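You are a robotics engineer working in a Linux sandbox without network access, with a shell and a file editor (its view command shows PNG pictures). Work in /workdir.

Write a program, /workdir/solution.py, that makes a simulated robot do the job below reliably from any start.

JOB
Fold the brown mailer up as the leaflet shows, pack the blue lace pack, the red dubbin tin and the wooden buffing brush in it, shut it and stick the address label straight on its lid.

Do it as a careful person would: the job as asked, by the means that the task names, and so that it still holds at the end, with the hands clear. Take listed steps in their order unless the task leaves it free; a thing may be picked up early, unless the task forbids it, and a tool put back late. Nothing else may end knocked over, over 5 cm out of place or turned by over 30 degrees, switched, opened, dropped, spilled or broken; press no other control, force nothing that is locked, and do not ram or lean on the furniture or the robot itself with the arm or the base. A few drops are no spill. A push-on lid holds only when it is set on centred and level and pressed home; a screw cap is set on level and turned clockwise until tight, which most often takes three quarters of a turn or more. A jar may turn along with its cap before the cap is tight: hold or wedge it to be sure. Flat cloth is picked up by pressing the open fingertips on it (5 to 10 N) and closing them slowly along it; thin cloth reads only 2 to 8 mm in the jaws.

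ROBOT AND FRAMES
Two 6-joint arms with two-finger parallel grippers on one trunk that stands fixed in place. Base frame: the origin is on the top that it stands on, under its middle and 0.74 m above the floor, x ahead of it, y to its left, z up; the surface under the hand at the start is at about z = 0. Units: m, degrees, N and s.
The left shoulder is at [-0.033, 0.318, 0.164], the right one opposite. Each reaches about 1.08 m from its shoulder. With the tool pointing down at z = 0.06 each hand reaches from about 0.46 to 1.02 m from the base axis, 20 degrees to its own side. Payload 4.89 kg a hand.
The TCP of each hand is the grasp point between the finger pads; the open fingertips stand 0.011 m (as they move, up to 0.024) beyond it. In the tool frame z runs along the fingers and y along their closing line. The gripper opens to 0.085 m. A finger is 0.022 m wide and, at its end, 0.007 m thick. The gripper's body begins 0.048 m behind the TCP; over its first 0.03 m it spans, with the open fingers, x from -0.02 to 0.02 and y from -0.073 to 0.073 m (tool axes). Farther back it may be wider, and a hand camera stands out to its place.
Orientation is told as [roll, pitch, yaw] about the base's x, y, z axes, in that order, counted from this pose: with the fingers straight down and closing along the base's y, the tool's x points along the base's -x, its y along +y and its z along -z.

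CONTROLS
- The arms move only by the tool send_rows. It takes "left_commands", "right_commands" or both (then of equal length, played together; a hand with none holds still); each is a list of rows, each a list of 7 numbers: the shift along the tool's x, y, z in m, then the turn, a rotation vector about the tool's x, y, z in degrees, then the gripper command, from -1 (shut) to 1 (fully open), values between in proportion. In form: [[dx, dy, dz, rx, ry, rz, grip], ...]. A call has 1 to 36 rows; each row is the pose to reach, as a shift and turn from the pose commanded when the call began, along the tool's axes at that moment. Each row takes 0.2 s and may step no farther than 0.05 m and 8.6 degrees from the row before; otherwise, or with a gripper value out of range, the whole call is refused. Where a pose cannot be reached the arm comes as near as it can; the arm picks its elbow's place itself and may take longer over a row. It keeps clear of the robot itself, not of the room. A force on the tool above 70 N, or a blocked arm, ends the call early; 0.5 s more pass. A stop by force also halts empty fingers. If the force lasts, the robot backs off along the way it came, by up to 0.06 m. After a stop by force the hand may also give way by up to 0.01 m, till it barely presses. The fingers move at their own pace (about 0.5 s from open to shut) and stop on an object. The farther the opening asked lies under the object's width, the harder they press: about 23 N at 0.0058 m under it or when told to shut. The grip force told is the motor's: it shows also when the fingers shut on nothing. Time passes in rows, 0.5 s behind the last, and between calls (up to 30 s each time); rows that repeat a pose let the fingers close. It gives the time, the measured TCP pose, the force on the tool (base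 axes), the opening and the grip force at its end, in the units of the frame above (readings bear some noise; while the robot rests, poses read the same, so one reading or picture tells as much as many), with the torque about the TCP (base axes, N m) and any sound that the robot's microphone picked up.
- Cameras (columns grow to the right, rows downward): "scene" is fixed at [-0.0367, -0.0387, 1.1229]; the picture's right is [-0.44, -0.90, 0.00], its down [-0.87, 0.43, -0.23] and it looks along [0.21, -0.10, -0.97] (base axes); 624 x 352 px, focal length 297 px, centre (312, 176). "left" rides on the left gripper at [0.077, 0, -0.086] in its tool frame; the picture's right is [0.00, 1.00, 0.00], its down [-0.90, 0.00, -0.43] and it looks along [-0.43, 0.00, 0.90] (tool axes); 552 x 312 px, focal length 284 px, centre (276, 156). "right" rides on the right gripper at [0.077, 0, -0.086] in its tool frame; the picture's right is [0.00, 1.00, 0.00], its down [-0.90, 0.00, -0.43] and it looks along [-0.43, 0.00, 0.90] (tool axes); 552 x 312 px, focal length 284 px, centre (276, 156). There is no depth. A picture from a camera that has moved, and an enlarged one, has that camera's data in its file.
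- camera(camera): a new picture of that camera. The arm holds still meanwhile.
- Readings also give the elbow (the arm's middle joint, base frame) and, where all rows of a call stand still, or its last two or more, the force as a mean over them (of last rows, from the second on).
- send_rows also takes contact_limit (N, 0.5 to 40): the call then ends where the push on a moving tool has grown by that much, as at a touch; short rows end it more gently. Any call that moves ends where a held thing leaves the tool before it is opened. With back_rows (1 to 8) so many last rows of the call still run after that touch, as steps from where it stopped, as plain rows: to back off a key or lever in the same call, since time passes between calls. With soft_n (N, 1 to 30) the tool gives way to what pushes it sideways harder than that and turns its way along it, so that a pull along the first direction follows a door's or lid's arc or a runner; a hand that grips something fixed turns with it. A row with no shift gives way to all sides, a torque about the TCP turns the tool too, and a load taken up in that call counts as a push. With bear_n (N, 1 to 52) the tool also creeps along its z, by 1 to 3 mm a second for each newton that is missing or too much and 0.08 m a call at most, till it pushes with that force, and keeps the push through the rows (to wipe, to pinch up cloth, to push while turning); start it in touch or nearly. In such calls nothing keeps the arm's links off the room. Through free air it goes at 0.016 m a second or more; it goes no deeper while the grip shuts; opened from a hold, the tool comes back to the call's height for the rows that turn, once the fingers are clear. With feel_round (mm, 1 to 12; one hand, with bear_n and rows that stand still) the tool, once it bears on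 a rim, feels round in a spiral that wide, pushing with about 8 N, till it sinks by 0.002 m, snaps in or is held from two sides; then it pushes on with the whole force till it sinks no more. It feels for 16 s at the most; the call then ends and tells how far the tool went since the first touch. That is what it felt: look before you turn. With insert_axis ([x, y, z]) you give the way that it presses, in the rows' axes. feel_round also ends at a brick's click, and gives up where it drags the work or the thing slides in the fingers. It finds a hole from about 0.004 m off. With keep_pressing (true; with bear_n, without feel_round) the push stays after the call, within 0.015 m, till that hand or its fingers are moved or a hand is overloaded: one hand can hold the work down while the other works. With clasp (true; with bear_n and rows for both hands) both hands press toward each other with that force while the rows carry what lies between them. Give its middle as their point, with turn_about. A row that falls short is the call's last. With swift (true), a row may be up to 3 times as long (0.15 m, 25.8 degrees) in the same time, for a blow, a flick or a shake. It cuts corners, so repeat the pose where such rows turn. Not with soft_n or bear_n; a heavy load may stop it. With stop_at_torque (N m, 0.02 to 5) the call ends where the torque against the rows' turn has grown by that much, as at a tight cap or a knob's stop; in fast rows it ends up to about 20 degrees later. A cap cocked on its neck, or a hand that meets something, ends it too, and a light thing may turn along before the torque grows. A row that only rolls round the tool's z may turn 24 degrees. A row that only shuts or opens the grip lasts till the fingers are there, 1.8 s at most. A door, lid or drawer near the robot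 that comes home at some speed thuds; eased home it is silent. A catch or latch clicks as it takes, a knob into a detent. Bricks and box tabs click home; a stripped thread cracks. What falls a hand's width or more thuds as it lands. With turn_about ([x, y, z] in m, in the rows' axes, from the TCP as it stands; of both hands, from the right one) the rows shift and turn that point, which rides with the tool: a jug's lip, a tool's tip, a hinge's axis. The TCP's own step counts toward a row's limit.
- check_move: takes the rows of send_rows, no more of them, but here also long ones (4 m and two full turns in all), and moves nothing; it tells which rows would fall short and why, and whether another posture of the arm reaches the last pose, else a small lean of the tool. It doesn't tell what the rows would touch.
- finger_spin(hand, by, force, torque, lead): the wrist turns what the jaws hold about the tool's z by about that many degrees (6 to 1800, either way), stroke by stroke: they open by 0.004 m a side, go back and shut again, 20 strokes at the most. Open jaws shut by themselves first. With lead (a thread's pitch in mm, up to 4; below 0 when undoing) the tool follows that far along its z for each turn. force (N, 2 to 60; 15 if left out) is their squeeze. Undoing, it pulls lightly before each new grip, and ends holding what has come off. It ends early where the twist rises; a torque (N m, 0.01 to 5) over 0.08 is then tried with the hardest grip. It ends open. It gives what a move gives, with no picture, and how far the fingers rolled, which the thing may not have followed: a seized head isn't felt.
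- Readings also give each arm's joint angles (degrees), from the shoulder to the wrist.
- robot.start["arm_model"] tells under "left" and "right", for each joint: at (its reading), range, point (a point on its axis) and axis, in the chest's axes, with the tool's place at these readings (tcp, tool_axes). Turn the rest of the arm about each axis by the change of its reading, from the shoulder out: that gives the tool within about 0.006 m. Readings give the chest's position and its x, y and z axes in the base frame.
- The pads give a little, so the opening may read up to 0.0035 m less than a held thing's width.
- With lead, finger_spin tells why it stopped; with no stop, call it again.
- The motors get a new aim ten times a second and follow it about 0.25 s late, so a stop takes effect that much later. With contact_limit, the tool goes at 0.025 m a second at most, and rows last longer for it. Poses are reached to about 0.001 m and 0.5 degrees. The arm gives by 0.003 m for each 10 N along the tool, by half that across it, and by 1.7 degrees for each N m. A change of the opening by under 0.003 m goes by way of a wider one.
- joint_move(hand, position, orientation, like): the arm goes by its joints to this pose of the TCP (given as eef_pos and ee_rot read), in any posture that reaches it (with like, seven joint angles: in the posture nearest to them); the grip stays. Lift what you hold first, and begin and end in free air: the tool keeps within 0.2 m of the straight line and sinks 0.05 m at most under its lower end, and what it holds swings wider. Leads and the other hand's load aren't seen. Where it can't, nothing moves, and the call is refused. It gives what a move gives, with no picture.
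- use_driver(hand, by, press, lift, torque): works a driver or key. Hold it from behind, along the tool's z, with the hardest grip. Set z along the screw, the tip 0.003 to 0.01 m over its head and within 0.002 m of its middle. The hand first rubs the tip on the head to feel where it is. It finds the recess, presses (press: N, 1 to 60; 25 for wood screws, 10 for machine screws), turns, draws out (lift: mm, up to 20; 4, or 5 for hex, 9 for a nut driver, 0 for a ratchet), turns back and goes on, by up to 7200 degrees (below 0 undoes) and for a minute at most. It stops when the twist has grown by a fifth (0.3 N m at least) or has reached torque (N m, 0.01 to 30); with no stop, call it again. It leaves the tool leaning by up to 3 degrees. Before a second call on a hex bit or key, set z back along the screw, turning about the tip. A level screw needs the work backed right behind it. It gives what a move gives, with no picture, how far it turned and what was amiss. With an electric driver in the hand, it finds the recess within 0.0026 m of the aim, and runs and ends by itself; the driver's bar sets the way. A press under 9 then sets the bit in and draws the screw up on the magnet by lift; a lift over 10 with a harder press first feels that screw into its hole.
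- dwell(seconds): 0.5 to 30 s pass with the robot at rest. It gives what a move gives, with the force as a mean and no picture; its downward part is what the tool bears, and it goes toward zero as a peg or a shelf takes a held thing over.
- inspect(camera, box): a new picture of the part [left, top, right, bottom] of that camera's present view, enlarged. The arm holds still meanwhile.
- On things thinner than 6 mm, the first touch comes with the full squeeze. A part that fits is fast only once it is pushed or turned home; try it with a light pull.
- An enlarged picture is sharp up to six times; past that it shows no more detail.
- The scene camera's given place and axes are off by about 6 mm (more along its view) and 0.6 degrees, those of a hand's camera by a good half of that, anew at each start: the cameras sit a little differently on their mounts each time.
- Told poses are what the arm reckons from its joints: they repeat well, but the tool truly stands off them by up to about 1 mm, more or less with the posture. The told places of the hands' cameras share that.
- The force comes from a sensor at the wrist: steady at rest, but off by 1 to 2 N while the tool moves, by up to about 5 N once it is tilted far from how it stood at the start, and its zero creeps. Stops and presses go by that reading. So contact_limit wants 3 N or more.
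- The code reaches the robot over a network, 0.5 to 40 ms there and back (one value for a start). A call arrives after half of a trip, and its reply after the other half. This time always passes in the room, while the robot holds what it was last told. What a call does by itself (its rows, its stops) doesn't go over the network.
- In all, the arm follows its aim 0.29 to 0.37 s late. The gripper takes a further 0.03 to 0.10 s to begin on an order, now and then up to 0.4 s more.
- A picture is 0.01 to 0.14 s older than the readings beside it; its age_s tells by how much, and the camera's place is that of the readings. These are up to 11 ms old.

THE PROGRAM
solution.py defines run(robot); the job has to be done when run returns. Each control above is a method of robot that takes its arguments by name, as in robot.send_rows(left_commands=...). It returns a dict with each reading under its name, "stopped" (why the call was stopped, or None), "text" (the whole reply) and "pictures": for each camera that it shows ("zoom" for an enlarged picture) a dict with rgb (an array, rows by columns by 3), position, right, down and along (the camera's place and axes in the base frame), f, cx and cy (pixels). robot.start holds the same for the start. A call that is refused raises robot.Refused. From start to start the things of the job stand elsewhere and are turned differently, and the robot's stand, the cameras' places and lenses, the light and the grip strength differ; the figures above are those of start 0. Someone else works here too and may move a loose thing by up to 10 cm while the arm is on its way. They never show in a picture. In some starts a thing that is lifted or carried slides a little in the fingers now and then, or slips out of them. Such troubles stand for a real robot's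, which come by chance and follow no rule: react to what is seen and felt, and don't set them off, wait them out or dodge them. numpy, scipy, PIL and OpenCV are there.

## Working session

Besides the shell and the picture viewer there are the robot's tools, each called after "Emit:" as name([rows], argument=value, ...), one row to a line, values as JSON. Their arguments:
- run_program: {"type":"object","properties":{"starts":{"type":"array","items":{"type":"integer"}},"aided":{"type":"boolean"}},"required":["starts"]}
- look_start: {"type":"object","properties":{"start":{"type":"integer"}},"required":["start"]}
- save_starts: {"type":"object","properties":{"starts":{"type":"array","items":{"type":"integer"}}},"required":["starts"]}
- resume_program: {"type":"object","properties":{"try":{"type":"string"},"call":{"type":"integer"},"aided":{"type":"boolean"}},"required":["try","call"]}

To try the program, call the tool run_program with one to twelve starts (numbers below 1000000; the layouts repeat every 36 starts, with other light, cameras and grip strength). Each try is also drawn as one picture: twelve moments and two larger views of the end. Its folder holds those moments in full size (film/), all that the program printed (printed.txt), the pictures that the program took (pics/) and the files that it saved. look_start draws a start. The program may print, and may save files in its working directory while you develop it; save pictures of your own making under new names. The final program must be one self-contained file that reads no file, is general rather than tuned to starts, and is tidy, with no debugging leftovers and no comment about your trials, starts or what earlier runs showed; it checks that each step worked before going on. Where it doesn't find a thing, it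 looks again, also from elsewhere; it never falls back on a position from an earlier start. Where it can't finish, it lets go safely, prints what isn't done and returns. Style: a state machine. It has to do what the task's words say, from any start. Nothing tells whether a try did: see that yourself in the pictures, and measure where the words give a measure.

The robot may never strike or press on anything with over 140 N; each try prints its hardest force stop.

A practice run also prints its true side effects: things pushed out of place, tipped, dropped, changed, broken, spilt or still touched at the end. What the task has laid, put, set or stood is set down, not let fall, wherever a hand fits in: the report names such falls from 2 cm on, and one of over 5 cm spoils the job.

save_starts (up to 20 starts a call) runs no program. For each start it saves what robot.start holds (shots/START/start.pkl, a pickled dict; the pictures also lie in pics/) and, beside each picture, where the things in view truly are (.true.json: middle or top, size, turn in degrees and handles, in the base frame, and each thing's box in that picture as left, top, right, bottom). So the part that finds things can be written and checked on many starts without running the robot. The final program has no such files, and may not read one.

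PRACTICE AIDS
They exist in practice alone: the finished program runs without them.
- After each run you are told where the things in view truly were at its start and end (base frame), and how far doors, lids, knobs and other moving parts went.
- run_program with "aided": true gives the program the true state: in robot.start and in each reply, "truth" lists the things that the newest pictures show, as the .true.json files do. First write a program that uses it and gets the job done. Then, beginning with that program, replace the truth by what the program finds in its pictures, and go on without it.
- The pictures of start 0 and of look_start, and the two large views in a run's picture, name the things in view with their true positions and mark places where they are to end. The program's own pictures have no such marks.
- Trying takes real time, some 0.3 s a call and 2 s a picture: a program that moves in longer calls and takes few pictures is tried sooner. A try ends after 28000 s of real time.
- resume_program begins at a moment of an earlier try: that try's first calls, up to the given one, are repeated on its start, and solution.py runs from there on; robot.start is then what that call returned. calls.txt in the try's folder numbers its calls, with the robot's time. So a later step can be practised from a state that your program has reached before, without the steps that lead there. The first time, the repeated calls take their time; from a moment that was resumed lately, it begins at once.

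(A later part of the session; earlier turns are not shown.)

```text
truly, at the end (base frame, m): address label middle [0.586, 0.243, 0.078], turned -170.0 degrees; brown mailer lid middle [0.597, 0.246, 0.076], turned to 91.8 degrees (shut 90.0, open 0.0); brown mailer right wall top middle [0.498, 0.229, 0.079], turned to 89.7 degrees (shut 90.0, open 0.0); brown mailer left wall top middle [0.696, 0.264, 0.078], turned to 91.8 degrees (shut 90.0, open 0.0); brown mailer right lid wing middle [0.507, 0.228, 0.047], turned to 90.7 degrees (shut 90.0, open 0.0); brown mailer back wall middle [0.607, 0.189, 0.04], turned to 90.5 degrees (shut 90.0, open 0.0); brown mailer tuck flap middle [0.588, 0.302, 0.039], turned to 87.7 degrees (shut 90.0, open 0.0); brown mailer front wall middle [0.586, 0.308, 0.04], turned to 84.4 degrees (shut 90.0, open 0.0); brown mailer right inner wall middle [0.502, 0.23, 0.041], turned to 89.8 degrees (shut 90.0, open 0.0); brown mailer right outer wall middle [0.495, 0.229, 0.04], turned to 89.6 degrees (shut 90.0, open 0.0); brown mailer right front ear middle [0.492, 0.265, 0.041], turned to 89.5 degrees (shut 90.0, open 0.0); brown mailer left lid wing middle [0.689, 0.26, 0.047], turned to 89.4 degrees (shut 90.0, open 0.0); brown mailer left inner wall middle [0.692, 0.263, 0.04], turned to 87.7 degrees (shut 90.0, open 0.0); brown mailer left outer wall middle [0.699, 0.264, 0.04], turned to 89.7 degrees (shut 90.0, open 0.0); mailer leaflet middle [0.549, -0.173, 0.133], turned -96.0 degrees; label feeder middle [0.134, 0.155, 0.038], turned -82.0 degrees
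truly, parts that move: brown mailer left lid wing turns from 90 (shut) to 0 (open) degrees: 0 at the start, 0 to 155.3 on the way, 89.4 at the end; brown mailer left inner wall turns from 90 (shut) to 0 (open) degrees: 0 at the start, 0 to 98.8 on the way, 87.7 at the end; brown mailer left back ear turns from 90 (shut) to 0 (open) degrees: 0 at the start, -39.4 to 90 on the way, 89.5 at the end; brown mailer left wall top turns from 90 (shut) to 0 (open) degrees: 0 at the start, 0 to 94.6 on the way, 91.8 at the end; brown mailer left outer wall turns from 90 (shut) to 0 (open) degrees: -0 at the start, -0 to 90.3 on the way, 89.7 at the end; brown mailer lid turns from 90 (shut) to 0 (open) degrees: -0 at the start, -4 to 91.9 on the way, 91.8 at the end; brown mailer back wall turns from 90 (shut) to 0 (open) degrees: -0 at the start, -0 to 150.9 on the way, 90.5 at the end; brown mailer left front ear turns from 90 (shut) to 0 (open) degrees: -0 at the start, -27.9 to 90 on the way, 89.5 at the end
side: the arm stopped: stopped in row 8 (right hand): the force on the tool passed its limit at 70 N (the readings are from after the stop); the commanded pose is now the measured one
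The parcel is packed, shut and labelled.
t945 calls 494 pics 170 cpu 232

start 168: the program ran to its end; ended at 1176 s after 599 calls; force stops 5, the hardest at 82 N; side effects: none; picture: runs/085_start168/film.png
truly, at the start (base frame, m): brown mailer middle [0.303, -0.341, 0.002], turned 96.0 degrees; blue lace pack middle [0.099, -0.828, 0.018], turned 4.0 degrees; brown mailer inside top [0.299, -0.341, 0.003], turned 96.0 degrees; red dubbin tin middle [0.091, -0.738, 0.018], turned 0.0 degrees; wooden buffing brush middle [0.073, -0.65, 0.019], turned 11.0 degrees; address label middle [0.109, 0.101, 0.075], turned -101.0 degrees; mailer leaflet middle [0.581, -0.268, 0.133], turned -87.0 degrees; brown mailer right front ear middle [0.386, -0.205, 0.002], turned to -0.0 degrees (shut 90.0, open 0.0); brown mailer right inner wall middle [0.28, -0.117, 0.002], turned to 0.0 degrees (shut 90.0, open 0.0); brown mailer right wall top middle [0.284, -0.158, 0.002], turned to 0.0 degrees (shut 90.0, open 0.0); goods board middle [0.086, -0.739, 0.005], turned 8.0 degrees; brown mailer right outer wall middle [0.288, -0.2, 0.002], turned to -0.0 degrees (shut 90.0, open 0.0); brown mailer front wall middle [0.399, -0.331, 0.002], turned to 0.0 degrees (shut 90.0, open 0.0); brown mailer right back ear middle [0.194, -0.225, 0.002], turned to 0.0 degrees (shut 90.0, open 0.0); label feeder middle [0.145, 0.094, 0.038], turned -101.0 degrees; brown mailer left inner wall middle [0.325, -0.565, 0.002], turned to 0.0 degrees (shut 90.0, open 0.0)
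truly, at the end (base frame, m): address label middle [0.109, 0.101, 0.075], turned -101.0 degrees; brown mailer right inner wall middle [0.406, 0.249, 0.077], turned to 65.0 degrees (shut 90.0, open 0.0); brown mailer right lid wing middle [0.411, 0.209, 0.081], turned to 88.0 degrees (shut 90.0, open 0.0); brown mailer right wall top middle [0.405, 0.281, 0.052], turned to 43.6 degrees (shut 90.0, open 0.0); brown mailer right outer wall middle [0.406, 0.25, 0.025], turned to 37.8 degrees (shut 90.0, open 0.0); brown mailer right back ear middle [0.374, 0.218, 0.039], turned to 83.5 degrees (shut 90.0, open 0.0); brown mailer lid middle [0.401, 0.116, 0.107], turned to 62.3 degrees (shut 90.0, open 0.0); brown mailer tuck flap middle [0.459, 0.118, 0.1], turned to 104.4 degrees (shut 90.0, open 0.0); brown mailer front wall middle [0.471, 0.118, 0.04], turned to 89.0 degrees (shut 90.0, open 0.0); brown mailer back wall middle [0.351, 0.114, 0.04], turned to 88.5 degrees (shut 90.0, open 0.0); brown mailer left lid wing middle [0.418, 0.024, 0.081], turned to 89.1 degrees (shut 90.0, open 0.0); brown mailer left wall top middle [0.415, 0.016, 0.079], turned to 89.7 degrees (shut 90.0, open 0.0); brown mailer left outer wall middle [0.415, 0.013, 0.04], turned to 89.6 degrees (shut 90.0, open 0.0); label feeder middle [0.145, 0.094, 0.038], turned -101.0 degrees
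truly, parts that move: brown mailer right front ear turns from 90 (shut) to 0 (open) degrees: -0 at the start, -25.2 to 95.3 on the way, 85.5 at the end; brown mailer right inner wall turns from 90 (shut) to 0 (open) degrees: 0 at the start, 0 to 109.1 on the way, 65 at the end; brown mailer right wall top turns from 90 (shut) to 0 (open) degrees: 0 at the start, -0.9 to 95.7 on the way, 43.6 at the end; brown mailer right outer wall turns from 90 (shut) to 0 (open) degrees: -0 at the start, -0.2 to 90.3 on the way, 37.8 at the end; brown mailer front wall turns from 90 (shut) to 0 (open) degrees: 0 at the start, 0 to 145.8 on the way, 89 at the end; brown mailer right back ear turns from 90 (shut) to 0 (open) degrees: 0 at the start, -34.7 to 94.7 on the way, 83.5 at the end; brown mailer left inner wall turns from 90 (shut) to 0 (open) degrees: 0 at the start, 0 to 101.2 on the way, 89.7 at the end; brown mailer back wall turns from 90 (shut) to 0 (open) degrees: -0 at the start, -0 to 149.7 on the way, 88.5 at the end
side: the arm stopped: stopped in row 6 (left hand): the force on the tool passed its limit at 70 N (the readings are from after the stop); the commanded pose is now the measured one
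side: the arm stopped: stopped in row 7 (right hand): the force on the tool passed its limit at 70 N (the readings are from after the stop); the commanded pose is now the measured one
shut: the arm stopped: stopped in row 4 (right hand): the force on the tool passed its limit at 82 N (the readings are from after the stop); the commanded pose is now the measured one
verify: the step 'shut' did not work
shut: the arm stopped: stopped in row 7 (right hand): the force on the tool passed its limit at 76 N (the readings are from after the stop); the commanded pose is now the measured one
verify: the step 'shut' did not work
shut: the arm stopped: stopped in row 3 (left hand): the force on the tool passed its limit at 70 N (the readings are from after the stop); the commanded pose is now the measured one
verify: the step 'shut' did not work
verify: the step 'shut' did not work
verify: the step 'shut' did not work
Not done: shut the mailer; stick the label on; press the label down
t1176 calls 599 pics 217 cpu 346

start 169: the program ran to its end; ended at 1204 s after 596 calls; force stops 4, the hardest at 83 N; side effects: none; picture: runs/085_start169/film.png
truly, at the start (base frame, m): brown mailer middle [0.075, -0.234, 0.002], turned -29.0 degrees; blue lace pack middle [0.322, -0.768, 0.018], turned 46.0 degrees; brown mailer inside top [0.076, -0.23, 0.003], turned -29.0 degrees; red dubbin tin middle [0.256, -0.706, 0.018], turned 42.0 degrees; wooden buffing brush middle [0.183, -0.653, 0.019], turned 53.0 degrees; address label middle [0.08, 0.139, 0.075], turned -72.0 degrees; mailer leaflet middle [0.507, -0.257, 0.133], turned -90.0 degrees; goods board middle [0.252, -0.71, 0.005], turned 50.0 degrees; brown mailer right lid wing middle [0.274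, -0.124, 0.002], turned to 0.0 degrees (shut 90.0, open 0.0)
truly, at the end (base frame, m): brown mailer middle [0.394, 0.245, 0.002], turned -90.0 degrees; blue lace pack middle [0.322, -0.768, 0.018], turned 46.0 degrees; brown mailer inside top [0.398, 0.245, 0.003], turned -90.0 degrees; wooden buffing brush middle [0.183, -0.653, 0.019], turned 53.0 degrees; address label middle [0.08, 0.139, 0.075], turned -72.0 degrees; brown mailer right front ear middle [0.359, 0.144, 0.04], turned to 86.6 degrees (shut 90.0, open 0.0); brown mailer front wall middle [0.332, 0.245, 0.04], turned to 85.8 degrees (shut 90.0, open 0.0); brown mailer right back ear middle [0.432, 0.141, 0.042], turned to 80.5 degrees (shut 90.0, open 0.0); brown mailer right lid wing middle [0.471, 0.124, 0.134], turned to 0.7 degrees (shut 90.0, open 0.0); brown mailer lid middle [0.471, 0.245, 0.135], turned to -0.2 degrees (shut 90.0, open 0.0); brown mailer tuck flap middle [0.483, 0.245, 0.226], turned to 0.9 degrees (shut 90.0, open 0.0); brown mailer right outer wall middle [0.394, 0.103, 0.002], turned to 0.1 degrees (shut 90.0, open 0.0); brown mailer back wall middle [0.458, 0.245, 0.04], turned to 82.5 degrees (shut 90.0, open 0.0); brown mailer left lid wing middle [0.47, 0.366, 0.134], turned to 0.6 degrees (shut 90.0, open 0.0); brown mailer right wall top middle [0.394, 0.061, 0.002], turned to 0.7 degrees (shut 90.0, open 0.0); brown mailer left front ear middle [0.359, 0.346, 0.04], turned to 87.3 degrees (shut 90.0, open 0.0)
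truly, parts that move: brown mailer right lid wing turns from 90 (shut) to 0 (open) degrees: 0 at the start, 0 to 1.3 on the way, 0.7 at the end; brown mailer tuck flap turns from 90 (shut) to 0 (open) degrees: -0 at the start, -0 to 3.2 on the way, 0.9 at the end; brown mailer right inner wall turns from 90 (shut) to 0 (open) degrees: 0 at the start, 0 to 1.2 on the way, 0.6 at the end; brown mailer right back ear turns from 90 (shut) to 0 (open) degrees: 0 at the start, -34.9 to 81 on the way, 80.5 at the end; brown mailer right wall top turns from 90 (shut) to 0 (open) degrees: 0 at the start, -0.8 to 1.2 on the way, 0.7 at the end; brown mailer right outer wall turns from 90 (shut) to 0 (open) degrees: -0 at the start, -0 to 5.5 on the way, 0.1 at the end; brown mailer lid turns from 90 (shut) to 0 (open) degrees: -0 at the start, -0.7 to 8.9 on the way, -0.2 at the end; brown mailer back wall turns from 90 (shut) to 0 (open) degrees: -0 at the start, -0 to 149.8 on the way, 82.5 at the end
drag: the arm stopped: stopped in row 3 (right hand): the force on the tool passed its limit at 70 N (the readings are from after the stop); the commanded pose is now the measured one
verify: the step 'front wall' did not work
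verify: the step 'front wall' did not work
verify: the step 'front wall' did not work
side: the arm stopped: stopped in row 7 (left hand): the force on the tool passed its limit at 70 N (the readings are from after the stop); the commanded pose is now the measured one
verify: the step 'side' did not work
side: the arm stopped: stopped in row 7 (left hand): the force on the tool passed its limit at 77 N (the readings are from after the stop); the commanded pose is now the measured one
verify: the step 'side' did not work
side: the arm stopped: stopped in row 7 (left hand): the force on the tool passed its limit at 83 N (the readings are from after the stop); the commanded pose is now the measured one
verify: the step 'side' did not work
side: the tabs did not click
verify: the step 'side' did not work
Not done: fold up the left side; fold up the right side; pack the lace pack; pack the dubbin tin; pack the buffing brush; shut the mailer; stick the label on; press the label down
t1204 calls 596 pics 223 cpu 525

start 171: the program ran to its end; ended at 781 s after 399 calls; force stops 0; side effects: none; picture: runs/085_start171/film.png
truly, at the start (base frame, m): brown mailer middle [0.266, -0.34, 0.002], turned 131.0 degrees; blue lace pack middle [0.336, -0.682, 0.018], turned 90.0 degrees; brown mailer inside top [0.263, -0.342, 0.003], turned 131.0 degrees; red dubbin tin middle [0.246, -0.683, 0.018], turned 86.0 degrees; address label middle [0.074, 0.103, 0.075], turned -86.0 degrees; brown mailer left outer wall middle [0.359, -0.447, 0.002], turned to -0.0 degrees (shut 90.0, open 0.0); brown mailer left wall top middle [0.387, -0.478, 0.002], turned to 0.0 degrees (shut 90.0, open 0.0); brown mailer left back ear middle [0.277, -0.498, 0.002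], turned to 0.0 degrees (shut 90.0, open 0.0); brown mailer left inner wall middle [0.414, -0.51, 0.002], turned to 0.0 degrees (shut 90.0, open 0.0); brown mailer left lid wing middle [0.2, -0.558, 0.002], turned to 0.0 degrees (shut 90.0, open 0.0); brown mailer left front ear middle [0.422, -0.372, 0.002], turned to -0.0 degrees (shut 90.0, open 0.0); brown mailer back wall middle [0.192, -0.404, 0.002], turned to -0.0 degrees (shut 90.0, open 0.0); mailer leaflet middle [0.593, -0.295, 0.133], turned -95.0 degrees; goods board middle [0.246, -0.688, 0.005], turned 94.0 degrees; brown mailer lid middle [0.12, -0.467, 0.002], turned to -0.0 degrees (shut 90.0, open 0.0); brown mailer front wall middle [0.339, -0.276, 0.002], turned to 0.0 degrees (shut 90.0, open 0.0)
truly, at the end (base frame, m): brown mailer middle [0.457, 0.399, 0.002], turned -48.0 degrees; blue lace pack middle [0.421, 0.449, 0.012], turned -140.0 degrees; brown mailer inside top [0.46, 0.402, 0.003], turned -48.0 degrees; red dubbin tin middle [0.309, -0.78, 0.013], turned -102.0 degrees; wooden buffing brush middle [0.156, -0.695, 0.019], turned 97.0 degrees; address label middle [0.074, 0.103, 0.075], turned -86.0 degrees; brown mailer left lid wing middle [0.43, 0.537, 0.135], turned to 0.8 degrees (shut 90.0, open 0.0); brown mailer tuck flap middle [0.516, 0.452, 0.227], turned to 0.8 degrees (shut 90.0, open 0.0); brown mailer lid middle [0.51, 0.446, 0.135], turned to 0.1 degrees (shut 90.0, open 0.0)
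truly, parts that move: brown mailer left outer wall turns from 90 (shut) to 0 (open) degrees: -0 at the start, -0.3 to 90.3 on the way, 89.6 at the end; brown mailer left wall top turns from 90 (shut) to 0 (open) degrees: 0 at the start, -0.9 to 89.3 on the way, 88.2 at the end; brown mailer left back ear turns from 90 (shut) to 0 (open) degrees: 0 at the start, -31.6 to 90 on the way, 89.5 at the end; brown mailer left inner wall turns from 90 (shut) to 0 (open) degrees: 0 at the start, 0 to 110.6 on the way, 91.3 at the end; brown mailer left lid wing turns from 90 (shut) to 0 (open) degrees: 0 at the start, 0 to 0.9 on the way, 0.8 at the end; brown mailer left front ear turns from 90 (shut) to 0 (open) degrees: -0 at the start, -27.9 to 90 on the way, 89.5 at the end; brown mailer back wall turns from 90 (shut) to 0 (open) degrees: -0 at the start, -0 to 149 on the way, 84.5 at the end; brown mailer lid turns from 90 (shut) to 0 (open) degrees: -0 at the start, -0.4 to 9.1 on the way, 0.1 at the end
stow: what the hand held has slipped out
verify: the step 'pack' did not work
pick: the dubbin tin is nowhere to be seen
Not done: pack the dubbin tin; pack the buffing brush; shut the mailer; stick the label on; press the label down
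t781 calls 399 pics 163 cpu 207

start 172: the program ran to its end; ended at 521 s after 275 calls; force stops 1, the hardest at 70 N; side effects: none; picture: runs/085_start172/film.png
truly, at the start (base frame, m): brown mailer middle [0.264, -0.175, 0.002], turned 120.0 degrees; blue lace pack middle [0.12, -0.674, 0.018], turned -79.0 degrees; brown mailer inside top [0.261, -0.177, 0.003], turned 120.0 degrees; red dubbin tin middle [0.208, -0.655, 0.018], turned -83.0 degrees; wooden buffing brush middle [0.294, -0.627, 0.019], turned -72.0 degrees; address label middle [0.105, 0.16, 0.075], turned -76.0 degrees; mailer leaflet middle [0.561, -0.169, 0.133], turned -89.0 degrees; brown mailer left inner wall middle [0.378, -0.37, 0.002], turned to 0.0 degrees (shut 90.0, open 0.0); brown mailer front wall middle [0.348, -0.126, 0.002], turned to 0.0 degrees (shut 90.0, open 0.0); brown mailer left wall top middle [0.357, -0.334, 0.002], turned to 0.0 degrees (shut 90.0, open 0.0); brown mailer left front ear middle [0.411, -0.236, 0.002], turned to -0.0 degrees (shut 90.0, open 0.0); brown mailer left outer wall middle [0.336, -0.298, 0.002], turned to -0.0 degrees (shut 90.0, open 0.0); brown mailer right front ear middle [0.284, -0.018, 0.002], turned to -0.0 degrees (shut 90.0, open 0.0); brown mailer left back ear middle [0.245, -0.333, 0.002], turned to 0.0 degrees (shut 90.0, open 0.0); goods board middle [0.207, -0.651, 0.005], turned -75.0 degrees; brown mailer right outer wall middle [0.193, -0.053, 0.002], turned to -0.0 degrees (shut 90.0, open 0.0)
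truly, at the end (base frame, m): brown mailer middle [0.413, 0.3, 0.002], turned -71.0 degrees; blue lace pack middle [0.147, -0.67, 0.018], turned -82.0 degrees; brown mailer inside top [0.417, 0.302, 0.003], turned -71.0 degrees; red dubbin tin middle [0.208, -0.657, 0.018], turned -83.0 degrees; wooden buffing brush middle [0.293, -0.629, 0.019], turned -72.0 degrees; address label middle [0.105, 0.16, 0.075], turned -76.0 degrees; goods board middle [0.206, -0.652, 0.005], turned -75.0 degrees; brown mailer tuck flap middle [0.483, 0.325, 0.228], turned to 1.1 degrees (shut 90.0, open 0.0); brown mailer left lid wing middle [0.437, 0.437, 0.135], turned to 0.8 degrees (shut 90.0, open 0.0); brown mailer lid middle [0.478, 0.323, 0.136], turned to 0.4 degrees (shut 90.0, open 0.0); brown mailer left wall top middle [0.38, 0.395, 0.078], turned to 93.5 degrees (shut 90.0, open 0.0); brown mailer right lid wing middle [0.517, 0.209, 0.135], turned to 0.2 degrees (shut 90.0, open 0.0); brown mailer left outer wall middle [0.379, 0.398, 0.04], turned to 89.7 degrees (shut 90.0, open 0.0); brown mailer left inner wall middle [0.381, 0.391, 0.04], turned to 86.0 degrees (shut 90.0, open 0.0); brown mailer back wall middle [0.472, 0.321, 0.04], turned to 85.9 degrees (shut 90.0, open 0.0); brown mailer right wall top middle [0.446, 0.206, 0.079], turned to 86.3 degrees (shut 90.0, open 0.0)
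truly, parts that move: brown mailer left inner wall turns from 90 (shut) to 0 (open) degrees: 0 at the start, 0 to 107.2 on the way, 86 at the end; brown mailer front wall turns from 90 (shut) to 0 (open) degrees: 0 at the start, 0 to 146.3 on the way, 89.7 at the end; brown mailer left wall top turns from 90 (shut) to 0 (open) degrees: 0 at the start, 0 to 94.6 on the way, 93.5 at the end; brown mailer left front ear turns from 90 (shut) to 0 (open) degrees: -0 at the start, -26.7 to 90 on the way, 89.5 at the end; brown mailer left outer wall turns from 90 (shut) to 0 (open) degrees: -0 at the start, -0 to 90.3 on the way, 89.7 at the end; brown mailer right front ear turns from 90 (shut) to 0 (open) degrees: -0 at the start, -26.7 to 90 on the way, 89.5 at the end; brown mailer left back ear turns from 90 (shut) to 0 (open) degrees: 0 at the start, -40.5 to 90 on the way, 89.5 at the end; brown mailer right outer wall turns from 90 (shut) to 0 (open) degrees: -0 at the start, -0.2 to 90.3 on the way, 89.6 at the end
pick: the arm stopped: stopped in row 1 (right hand): the force on the tool passed its limit at 70 N (the readings are from after the stop); the commanded pose is now the measured one
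verify: the step 'pack' did not work
plan: there is no room for the hands
plan: there is no room for the hands
plan: there is no room for the hands
plan: there is no room for the hands
plan: there is no room for the hands
plan: there is no room for the hands
Not done: pack the lace pack; pack the dubbin tin; pack the buffing brush; shut the mailer; stick the label on; press the label down
t520 calls 275 pics 107 cpu 195

start 178: the program ran to its end; ended at 1723 s after 836 calls; force stops 0; side effects: none; picture: runs/085_start178/film.png
truly, at the start (base frame, m): brown mailer middle [0.139, -0.235, 0.002], turned -50.0 degrees; blue lace pack middle [0.231, -0.69, 0.018], turned 80.0 degrees; brown mailer inside top [0.142, -0.232, 0.003], turned -50.0 degrees; red dubbin tin middle [0.142, -0.677, 0.018], turned 76.0 degrees; wooden buffing brush middle [0.052, -0.673, 0.019], turned 87.0 degrees; address label middle [0.112, 0.174, 0.075], turned -65.0 degrees; mailer leaflet middle [0.584, -0.169, 0.133], turned -82.0 degrees; brown mailer tuck flap middle [0.359, -0.053, 0.002], turned to -0.0 degrees (shut 90.0, open 0.0); brown mailer right lid wing middle [0.364, -0.206, 0.002], turned to 0.0 degrees (shut 90.0, open 0.0); brown mailer lid middle [0.288, -0.112, 0.002], turned to -0.0 degrees (shut 90.0, open 0.0); goods board middle [0.141, -0.682, 0.005], turned 84.0 degrees; brown mailer left lid wing middle [0.211, -0.019, 0.002], turned to 0.0 degrees (shut 90.0, open 0.0); brown mailer right back ear middle [0.293, -0.271, 0.002], turned to 0.0 degrees (shut 90.0, open 0.0); brown mailer back wall middle [0.214, -0.173, 0.002], turned to -0.0 degrees (shut 90.0, open 0.0); brown mailer left back ear middle [0.132, -0.076, 0.002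], turned to 0.0 degrees (shut 90.0, open 0.0); brown mailer right outer wall middle [0.229, -0.345, 0.002], turned to -0.0 degrees (shut 90.0, open 0.0)
truly, at the end (base frame, m): address label middle [0.412, 0.119, 0.078], turned -141.0 degrees; brown mailer lid middle [0.422, 0.129, 0.076], turned to 92.2 degrees (shut 90.0, open 0.0); brown mailer right wall top middle [0.342, 0.068, 0.079], turned to 88.1 degrees (shut 90.0, open 0.0); brown mailer left wall top middle [0.499, 0.193, 0.079], turned to 87.5 degrees (shut 90.0, open 0.0); brown mailer back wall middle [0.457, 0.084, 0.04], turned to 90.1 degrees (shut 90.0, open 0.0); brown mailer right lid wing middle [0.35, 0.071, 0.047], turned to 89.5 degrees (shut 90.0, open 0.0); brown mailer tuck flap middle [0.386, 0.174, 0.039], turned to 87.4 degrees (shut 90.0, open 0.0); brown mailer front wall middle [0.384, 0.177, 0.04], turned to 89.3 degrees (shut 90.0, open 0.0); brown mailer right inner wall middle [0.345, 0.071, 0.041], turned to 91.4 degrees (shut 90.0, open 0.0); brown mailer right outer wall middle [0.34, 0.066, 0.04], turned to 89.7 degrees (shut 90.0, open 0.0); brown mailer left lid wing middle [0.495, 0.185, 0.047], turned to 90.0 degrees (shut 90.0, open 0.0); brown mailer left inner wall middle [0.496, 0.19, 0.041], turned to 92.0 degrees (shut 90.0, open 0.0); brown mailer left outer wall middle [0.502, 0.195, 0.04], turned to 89.7 degrees (shut 90.0, open 0.0); label feeder middle [0.145, 0.19, 0.038], turned -65.0 degrees; mailer leaflet middle [0.584, -0.169, 0.133], turned -82.0 degrees
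truly, parts that move: brown mailer tuck flap turns from 90 (shut) to 0 (open) degrees: -0 at the start, -0 to 115.8 on the way, 87.4 at the end; brown mailer right lid wing turns from 90 (shut) to 0 (open) degrees: 0 at the start, 0 to 155.8 on the way, 89.5 at the end; brown mailer lid turns from 90 (shut) to 0 (open) degrees: -0 at the start, -4.3 to 92.2 on the way, 92.2 at the end; brown mailer left lid wing turns from 90 (shut) to 0 (open) degrees: 0 at the start, 0 to 156.1 on the way, 90 at the end; brown mailer right back ear turns from 90 (shut) to 0 (open) degrees: 0 at the start, -16.2 to 90 on the way, 89.5 at the end; brown mailer back wall turns from 90 (shut) to 0 (open) degrees: -0 at the start, -0 to 149.9 on the way, 90.1 at the end; brown mailer left back ear turns from 90 (shut) to 0 (open) degrees: 0 at the start, -35.3 to 89.6 on the way, 89.5 at the end; brown mailer right outer wall turns from 90 (shut) to 0 (open) degrees: -0 at the start, -0.3 to 90.3 on the way, 89.7 at the end
verify: the step 'front wall' did not work
verify: the step 'front wall' did not work
verify: the step 'front wall' did not work
verify: the step 'shut' did not work
verify: the step 'shut' did not work
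verify: the step 'shut' did not work
verify: the step 'shut' did not work
verify: the step 'shut' did not work
The parcel is packed, shut and labelled.
t1723 calls 836 pics 301 cpu 766

start 166: the program ran to its end; ended at 1034 s after 525 calls; force stops 0; side effects: none; picture: runs/085_start166/film.png
truly, at the start (base frame, m): brown mailer middle [0.102, -0.204, 0.002], turned -113.0 degrees; blue lace pack middle [0.255, -0.612, 0.018], turned 91.0 degrees; brown mailer inside top [0.106, -0.205, 0.003], turned -113.0 degrees; wooden buffing brush middle [0.076, -0.627, 0.019], turned 98.0 degrees; address label middle [0.066, 0.147, 0.075], turned -89.0 degrees; mailer leaflet middle [0.545, -0.202, 0.133], turned -92.0 degrees; brown mailer left lid wing middle [0.327, -0.168, 0.002], turned to 0.0 degrees (shut 90.0, open 0.0); brown mailer left back ear middle [0.24, -0.125, 0.002], turned to 0.0 degrees (shut 90.0, open 0.0); brown mailer tuck flap middle [0.365, -0.315, 0.002], turned to -0.0 degrees (shut 90.0, open 0.0); brown mailer lid middle [0.28, -0.279, 0.002], turned to -0.0 degrees (shut 90.0, open 0.0); brown mailer left inner wall middle [0.19, 0.004, 0.002], turned to 0.0 degrees (shut 90.0, open 0.0); brown mailer left wall top middle [0.174, -0.034, 0.002], turned to 0.0 degrees (shut 90.0, open 0.0); goods board middle [0.165, -0.619, 0.005], turned 95.0 degrees; brown mailer left outer wall middle [0.158, -0.073, 0.002], turned to -0.0 degrees (shut 90.0, open 0.0); brown mailer back wall middle [0.192, -0.242, 0.002], turned to -0.0 degrees (shut 90.0, open 0.0)
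truly, at the end (base frame, m): address label middle [0.36, -0.059, 0.078], turned -98.0 degrees; brown mailer lid middle [0.358, -0.043, 0.076], turned to 91.8 degrees (shut 90.0, open 0.0); brown mailer right wall top middle [0.344, -0.143, 0.079], turned to 87.2 degrees (shut 90.0, open 0.0); brown mailer left wall top middle [0.37, 0.056, 0.078], turned to 92.2 degrees (shut 90.0, open 0.0); brown mailer back wall middle [0.415, -0.051, 0.04], turned to 90.5 degrees (shut 90.0, open 0.0); brown mailer right lid wing middle [0.348, -0.135, 0.047], turned to 90.3 degrees (shut 90.0, open 0.0); brown mailer tuck flap middle [0.302, -0.036, 0.039], turned to 87.9 degrees (shut 90.0, open 0.0); brown mailer front wall middle [0.298, -0.036, 0.04], turned to 89.3 degrees (shut 90.0, open 0.0); brown mailer right inner wall middle [0.345, -0.139, 0.041], turned to 92.2 degrees (shut 90.0, open 0.0); brown mailer left lid wing middle [0.372, 0.048, 0.047], turned to 89.5 degrees (shut 90.0, open 0.0); brown mailer right outer wall middle [0.344, -0.146, 0.04], turned to 89.7 degrees (shut 90.0, open 0.0); brown mailer left inner wall middle [0.37, 0.052, 0.04], turned to 87.2 degrees (shut 90.0, open 0.0); brown mailer left outer wall middle [0.37, 0.059, 0.04], turned to 89.7 degrees (shut 90.0, open 0.0); mailer leaflet middle [0.545, -0.202, 0.133], turned -92.0 degrees; label feeder middle [0.103, 0.148, 0.038], turned -89.0 degrees
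truly, parts that move: brown mailer left lid wing turns from 90 (shut) to 0 (open) degrees: 0 at the start, 0 to 155.4 on the way, 89.5 at the end; brown mailer left back ear turns from 90 (shut) to 0 (open) degrees: 0 at the start, -31.5 to 90 on the way, 89.5 at the end; brown mailer tuck flap turns from 90 (shut) to 0 (open) degrees: -0 at the start, -0.1 to 116 on the way, 87.9 at the end; brown mailer lid turns from 90 (shut) to 0 (open) degrees: -0 at the start, -4.5 to 91.8 on the way, 91.8 at the end; brown mailer left inner wall turns from 90 (shut) to 0 (open) degrees: 0 at the start, 0 to 103.5 on the way, 87.2 at the end; brown mailer left wall top turns from 90 (shut) to 0 (open) degrees: 0 at the start, 0 to 94.7 on the way, 92.2 at the end; brown mailer left outer wall turns from 90 (shut) to 0 (open) degrees: -0 at the start, -0 to 90.3 on the way, 89.7 at the end; brown mailer back wall turns from 90 (shut) to 0 (open) degrees: -0 at the start, -0 to 149 on the way, 90.5 at the end
The parcel is packed, shut and labelled.
t1034 calls 525 pics 180 cpu 219
```

```bash
cd /workdir; cat runs/085_start150/trace.txt; cat dev/calls.py; ls runs/085_start150 | head -30
```

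```text
#0 t0 survey table -95,-1020,720,970 walls -1000,-1045,745,995 ['15,840', '235,840'] l(0,3,-0) b(1,1,-0) f(0,2,-0) lp(1,-0,0) dt(1,2,-60) bb(1,1,-0) @169,-240,130 p18 c39
#40 t119 plan @168,-240,130 p0 c71
#40 t119 drag l_ to 214,-237,133 p2 c0
#50 t166 plan @206,-243,134 p3 c0
   #70 stop: stopped in row 3 (left hand): the held thing left the tool; the commanded pose is now the 
#53 t166 front_wall l ERR(1,-2,2) p4 c0
#73 t208 verify fw=86 rfe=-10 lfe=-10 p3 c0
#76 t208 plan @204,-243,132 p0 c3
#76 t208 drag r> to 344,-243,72 p1 c0
#84 t227 plan @344,-242,72 p3 c1
   #110 stop: stopped in row 3 (left hand): the held thing left the tool; the commanded pose is now the 
#87 t227 lift_lid r p4 c1
#111 t275 verify bw=55 l=7/2 llw=-4 p3 c0
#114 t275 plan @342,-244,72 p0 c6
#114 t275 drag r> to 402,-64,72 p3 c0
#124 t301 plan @401,-64,72 p3 c7
#127 t301 drag r> to 421,-64,72 p2 c0
#135 t316 plan @420,-65,72 p3 c0
   #151 stop: stopped in row 3 (left hand): the held thing left the tool; the commanded pose is now the 
#138 t316 back_wall r ERR(2,1,-1) p4 c0
#152 t354 verify bw=88/81 l=3/12 rbe=-13 lbe=-13 p3 c0
#155 t354 plan @420,-65,72 p0 c4
#155 t354 drag r> to 400,175,72 p2 c0
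#164 t378 plan @400,175,72 p3 c0
#167 t378 ears l p4 c1
#182 t414 verify bw=75 rfe=87 rbe=83 p4 c1
#187 t418 plan @403,176,72 p2 c4
#189 t418 drag r> to 423,276,-96 p2 c0
#199 t442 plan @424,279,-96 ERR(-2,1,0) p3 c0
   #218 stop: stopped in row 20 (right hand): the held thing left the tool; the commanded pose is now th
   #219 stop: stopped in row 2 (right hand): the held thing left the tool; the commanded pose is now the
   #221 heard click, click
#202 t442 side r p4 c1
#229 t494 verify fw=90 bw=85 rbe=90 row=90 rwt=87 riw=93 p3 c0
#232 t494 plan @423,279,-96 p0 c0
#232 t494 ears l p4 c0
#245 t523 verify lfe=87 lbe=85 p3 c0
#248 t523 plan @423,280,-96 p0 c0
   #265 heard click, click
#248 t523 side l p4 c0
#272 t557 verify lbe=90 low=90 lwt=89 liw=90 p3 c0
#275 t557 plan @426,280,-96 p0 c14
#275 t557 drag r> to 426,280,-72 p2 c0
#285 t588 plan @428,280,-72 p3 c0
   #295 heard crack
#288 t588 pick r p2 c0
#295 t601 stow r p3 c0
#304 t618 verify -61,3,89 t0 p2 c0
#306 t618 plan @428,280,-72 p1 c0
#307 t618 pick r p4 c1
#318 t638 stow r p3 c1
#327 t658 verify 52,-17,151 t0 p2 c0
#329 t658 plan @428,281,-73 ERR(-1,1,-1) p1 c0
#330 t658 pick r ERR(-1,1,-1) p4 c0
#340 t674 stow r p3 c1
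#349 t692 verify -6,3,89 t0 p2 c0
#351 t692 plan @428,281,-73 p1 c48
#352 t692 wing l p4 c0
#366 t748 verify bw=91 llw=91 p3 c1
#370 t751 plan @427,279,-72 p2 c3
#372 t751 drag r> to 427,219,60 p2 c0
#382 t774 plan @427,220,59 p3 c0
#385 t774 wing l p4 c0
#400 t800 verify rlw=90 p4 c1
#405 t804 plan @430,219,59 p2 c0
   #426 stop: stopped in row 25 (right hand): the held thing left the tool; the commanded pose is now th
   #428 stop: stopped in row 4 (right hand): the held thing left the tool; the commanded pose is now the
   #430 stop: stopped in row 1 (right hand): the held thing left the tool; the commanded pose is now the
   #436 stop: stopped in row 3 (left hand): the held thing left the tool; the commanded pose is now the 
#407 t804 shut r p4 c1
#437 t857 verify l=90 tf=89 p3 c0
#440 t857 plan @427,219,59 p0 c4
#440 t857 peel r p4 c1
#453 t885 stick r p3 c0
#465 t912 verify ERR(-0,-3,0)old 19,-0,0 t2 label 18,2,-0 p3 c1
#469 t914 plan @429,218,59 ERR(-0,-3,0)old p0 c0
   #489 stop: stopped in row 1 (left hand): the held thing left the tool; the commanded pose is now the 
#469 t914 smooth l ERR(1,-4,0)old p1 c0
#498 t959 verify ERR(1,-4,0)old 18,-1,0 t2 label 18,3,-0 p2 c1
#501 t961 plan @431,218,59 ERR(1,-4,0)old p0 c0
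#501 t961 finish ERR(1,-4,0)old p0 c0
"""calls.py RUN a b : readings and true angles for calls a..b"""
import sys
from lib import *
from data import replies,at
run,a,b=sys.argv[1],int(sys.argv[2]),int(sys.argv[3]); R=replies(run); T={}; last={}
V=lambda v:','.join('%.0f'%x for x in v)
for i,r in enumerate(R):
    for t in r.get('truth') or []: T[t['name'].replace('brown mailer ','')]=t
    if not a<=i<=b or 'left_eef_pos' not in r: continue
    TRUE.clear(); TRUE.update(T); M=true_pose('brown mailer'); s='#%d t%.0f M(%s)'%(i,r['clock'],V(spot_of(M)))
    for h in HANDS:
        P=inv(M)@at(r,h); g=1000*r[h+'_finger_gap']
        s+=' %s(%s g%.0f F%s)'%(h[0],V(apply(P,(0,0,finger_length(g)))),g,V(M[:3,:3].T@r[h+'_contact_force']))
    for n in PANELS:
        v=T.get(n,{}).get('now')
        if v is not None and abs(v-last.get(n,0))>1.5: s+=' %s=%.0f'%(SHORT(n),v); last[n]=v
    print(s,(r.get('stopped') or '')[11:60],r.get('heard',''))
calls.txt
film
film.png
log.pkl
pics
printed.txt
replies.pkl
s111.pkl
s114.pkl
s124.pkl
s135.pkl
s152.pkl
s155.pkl
s164.pkl
s182.pkl
s187.pkl
s199.pkl
s229.pkl
s232.pkl
s245.pkl
s248.pkl
s272.pkl
s275.pkl
s285.pkl
s304.pkl
s306.pkl
s327.pkl
s329.pkl
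s349.pkl
s351.pkl
```

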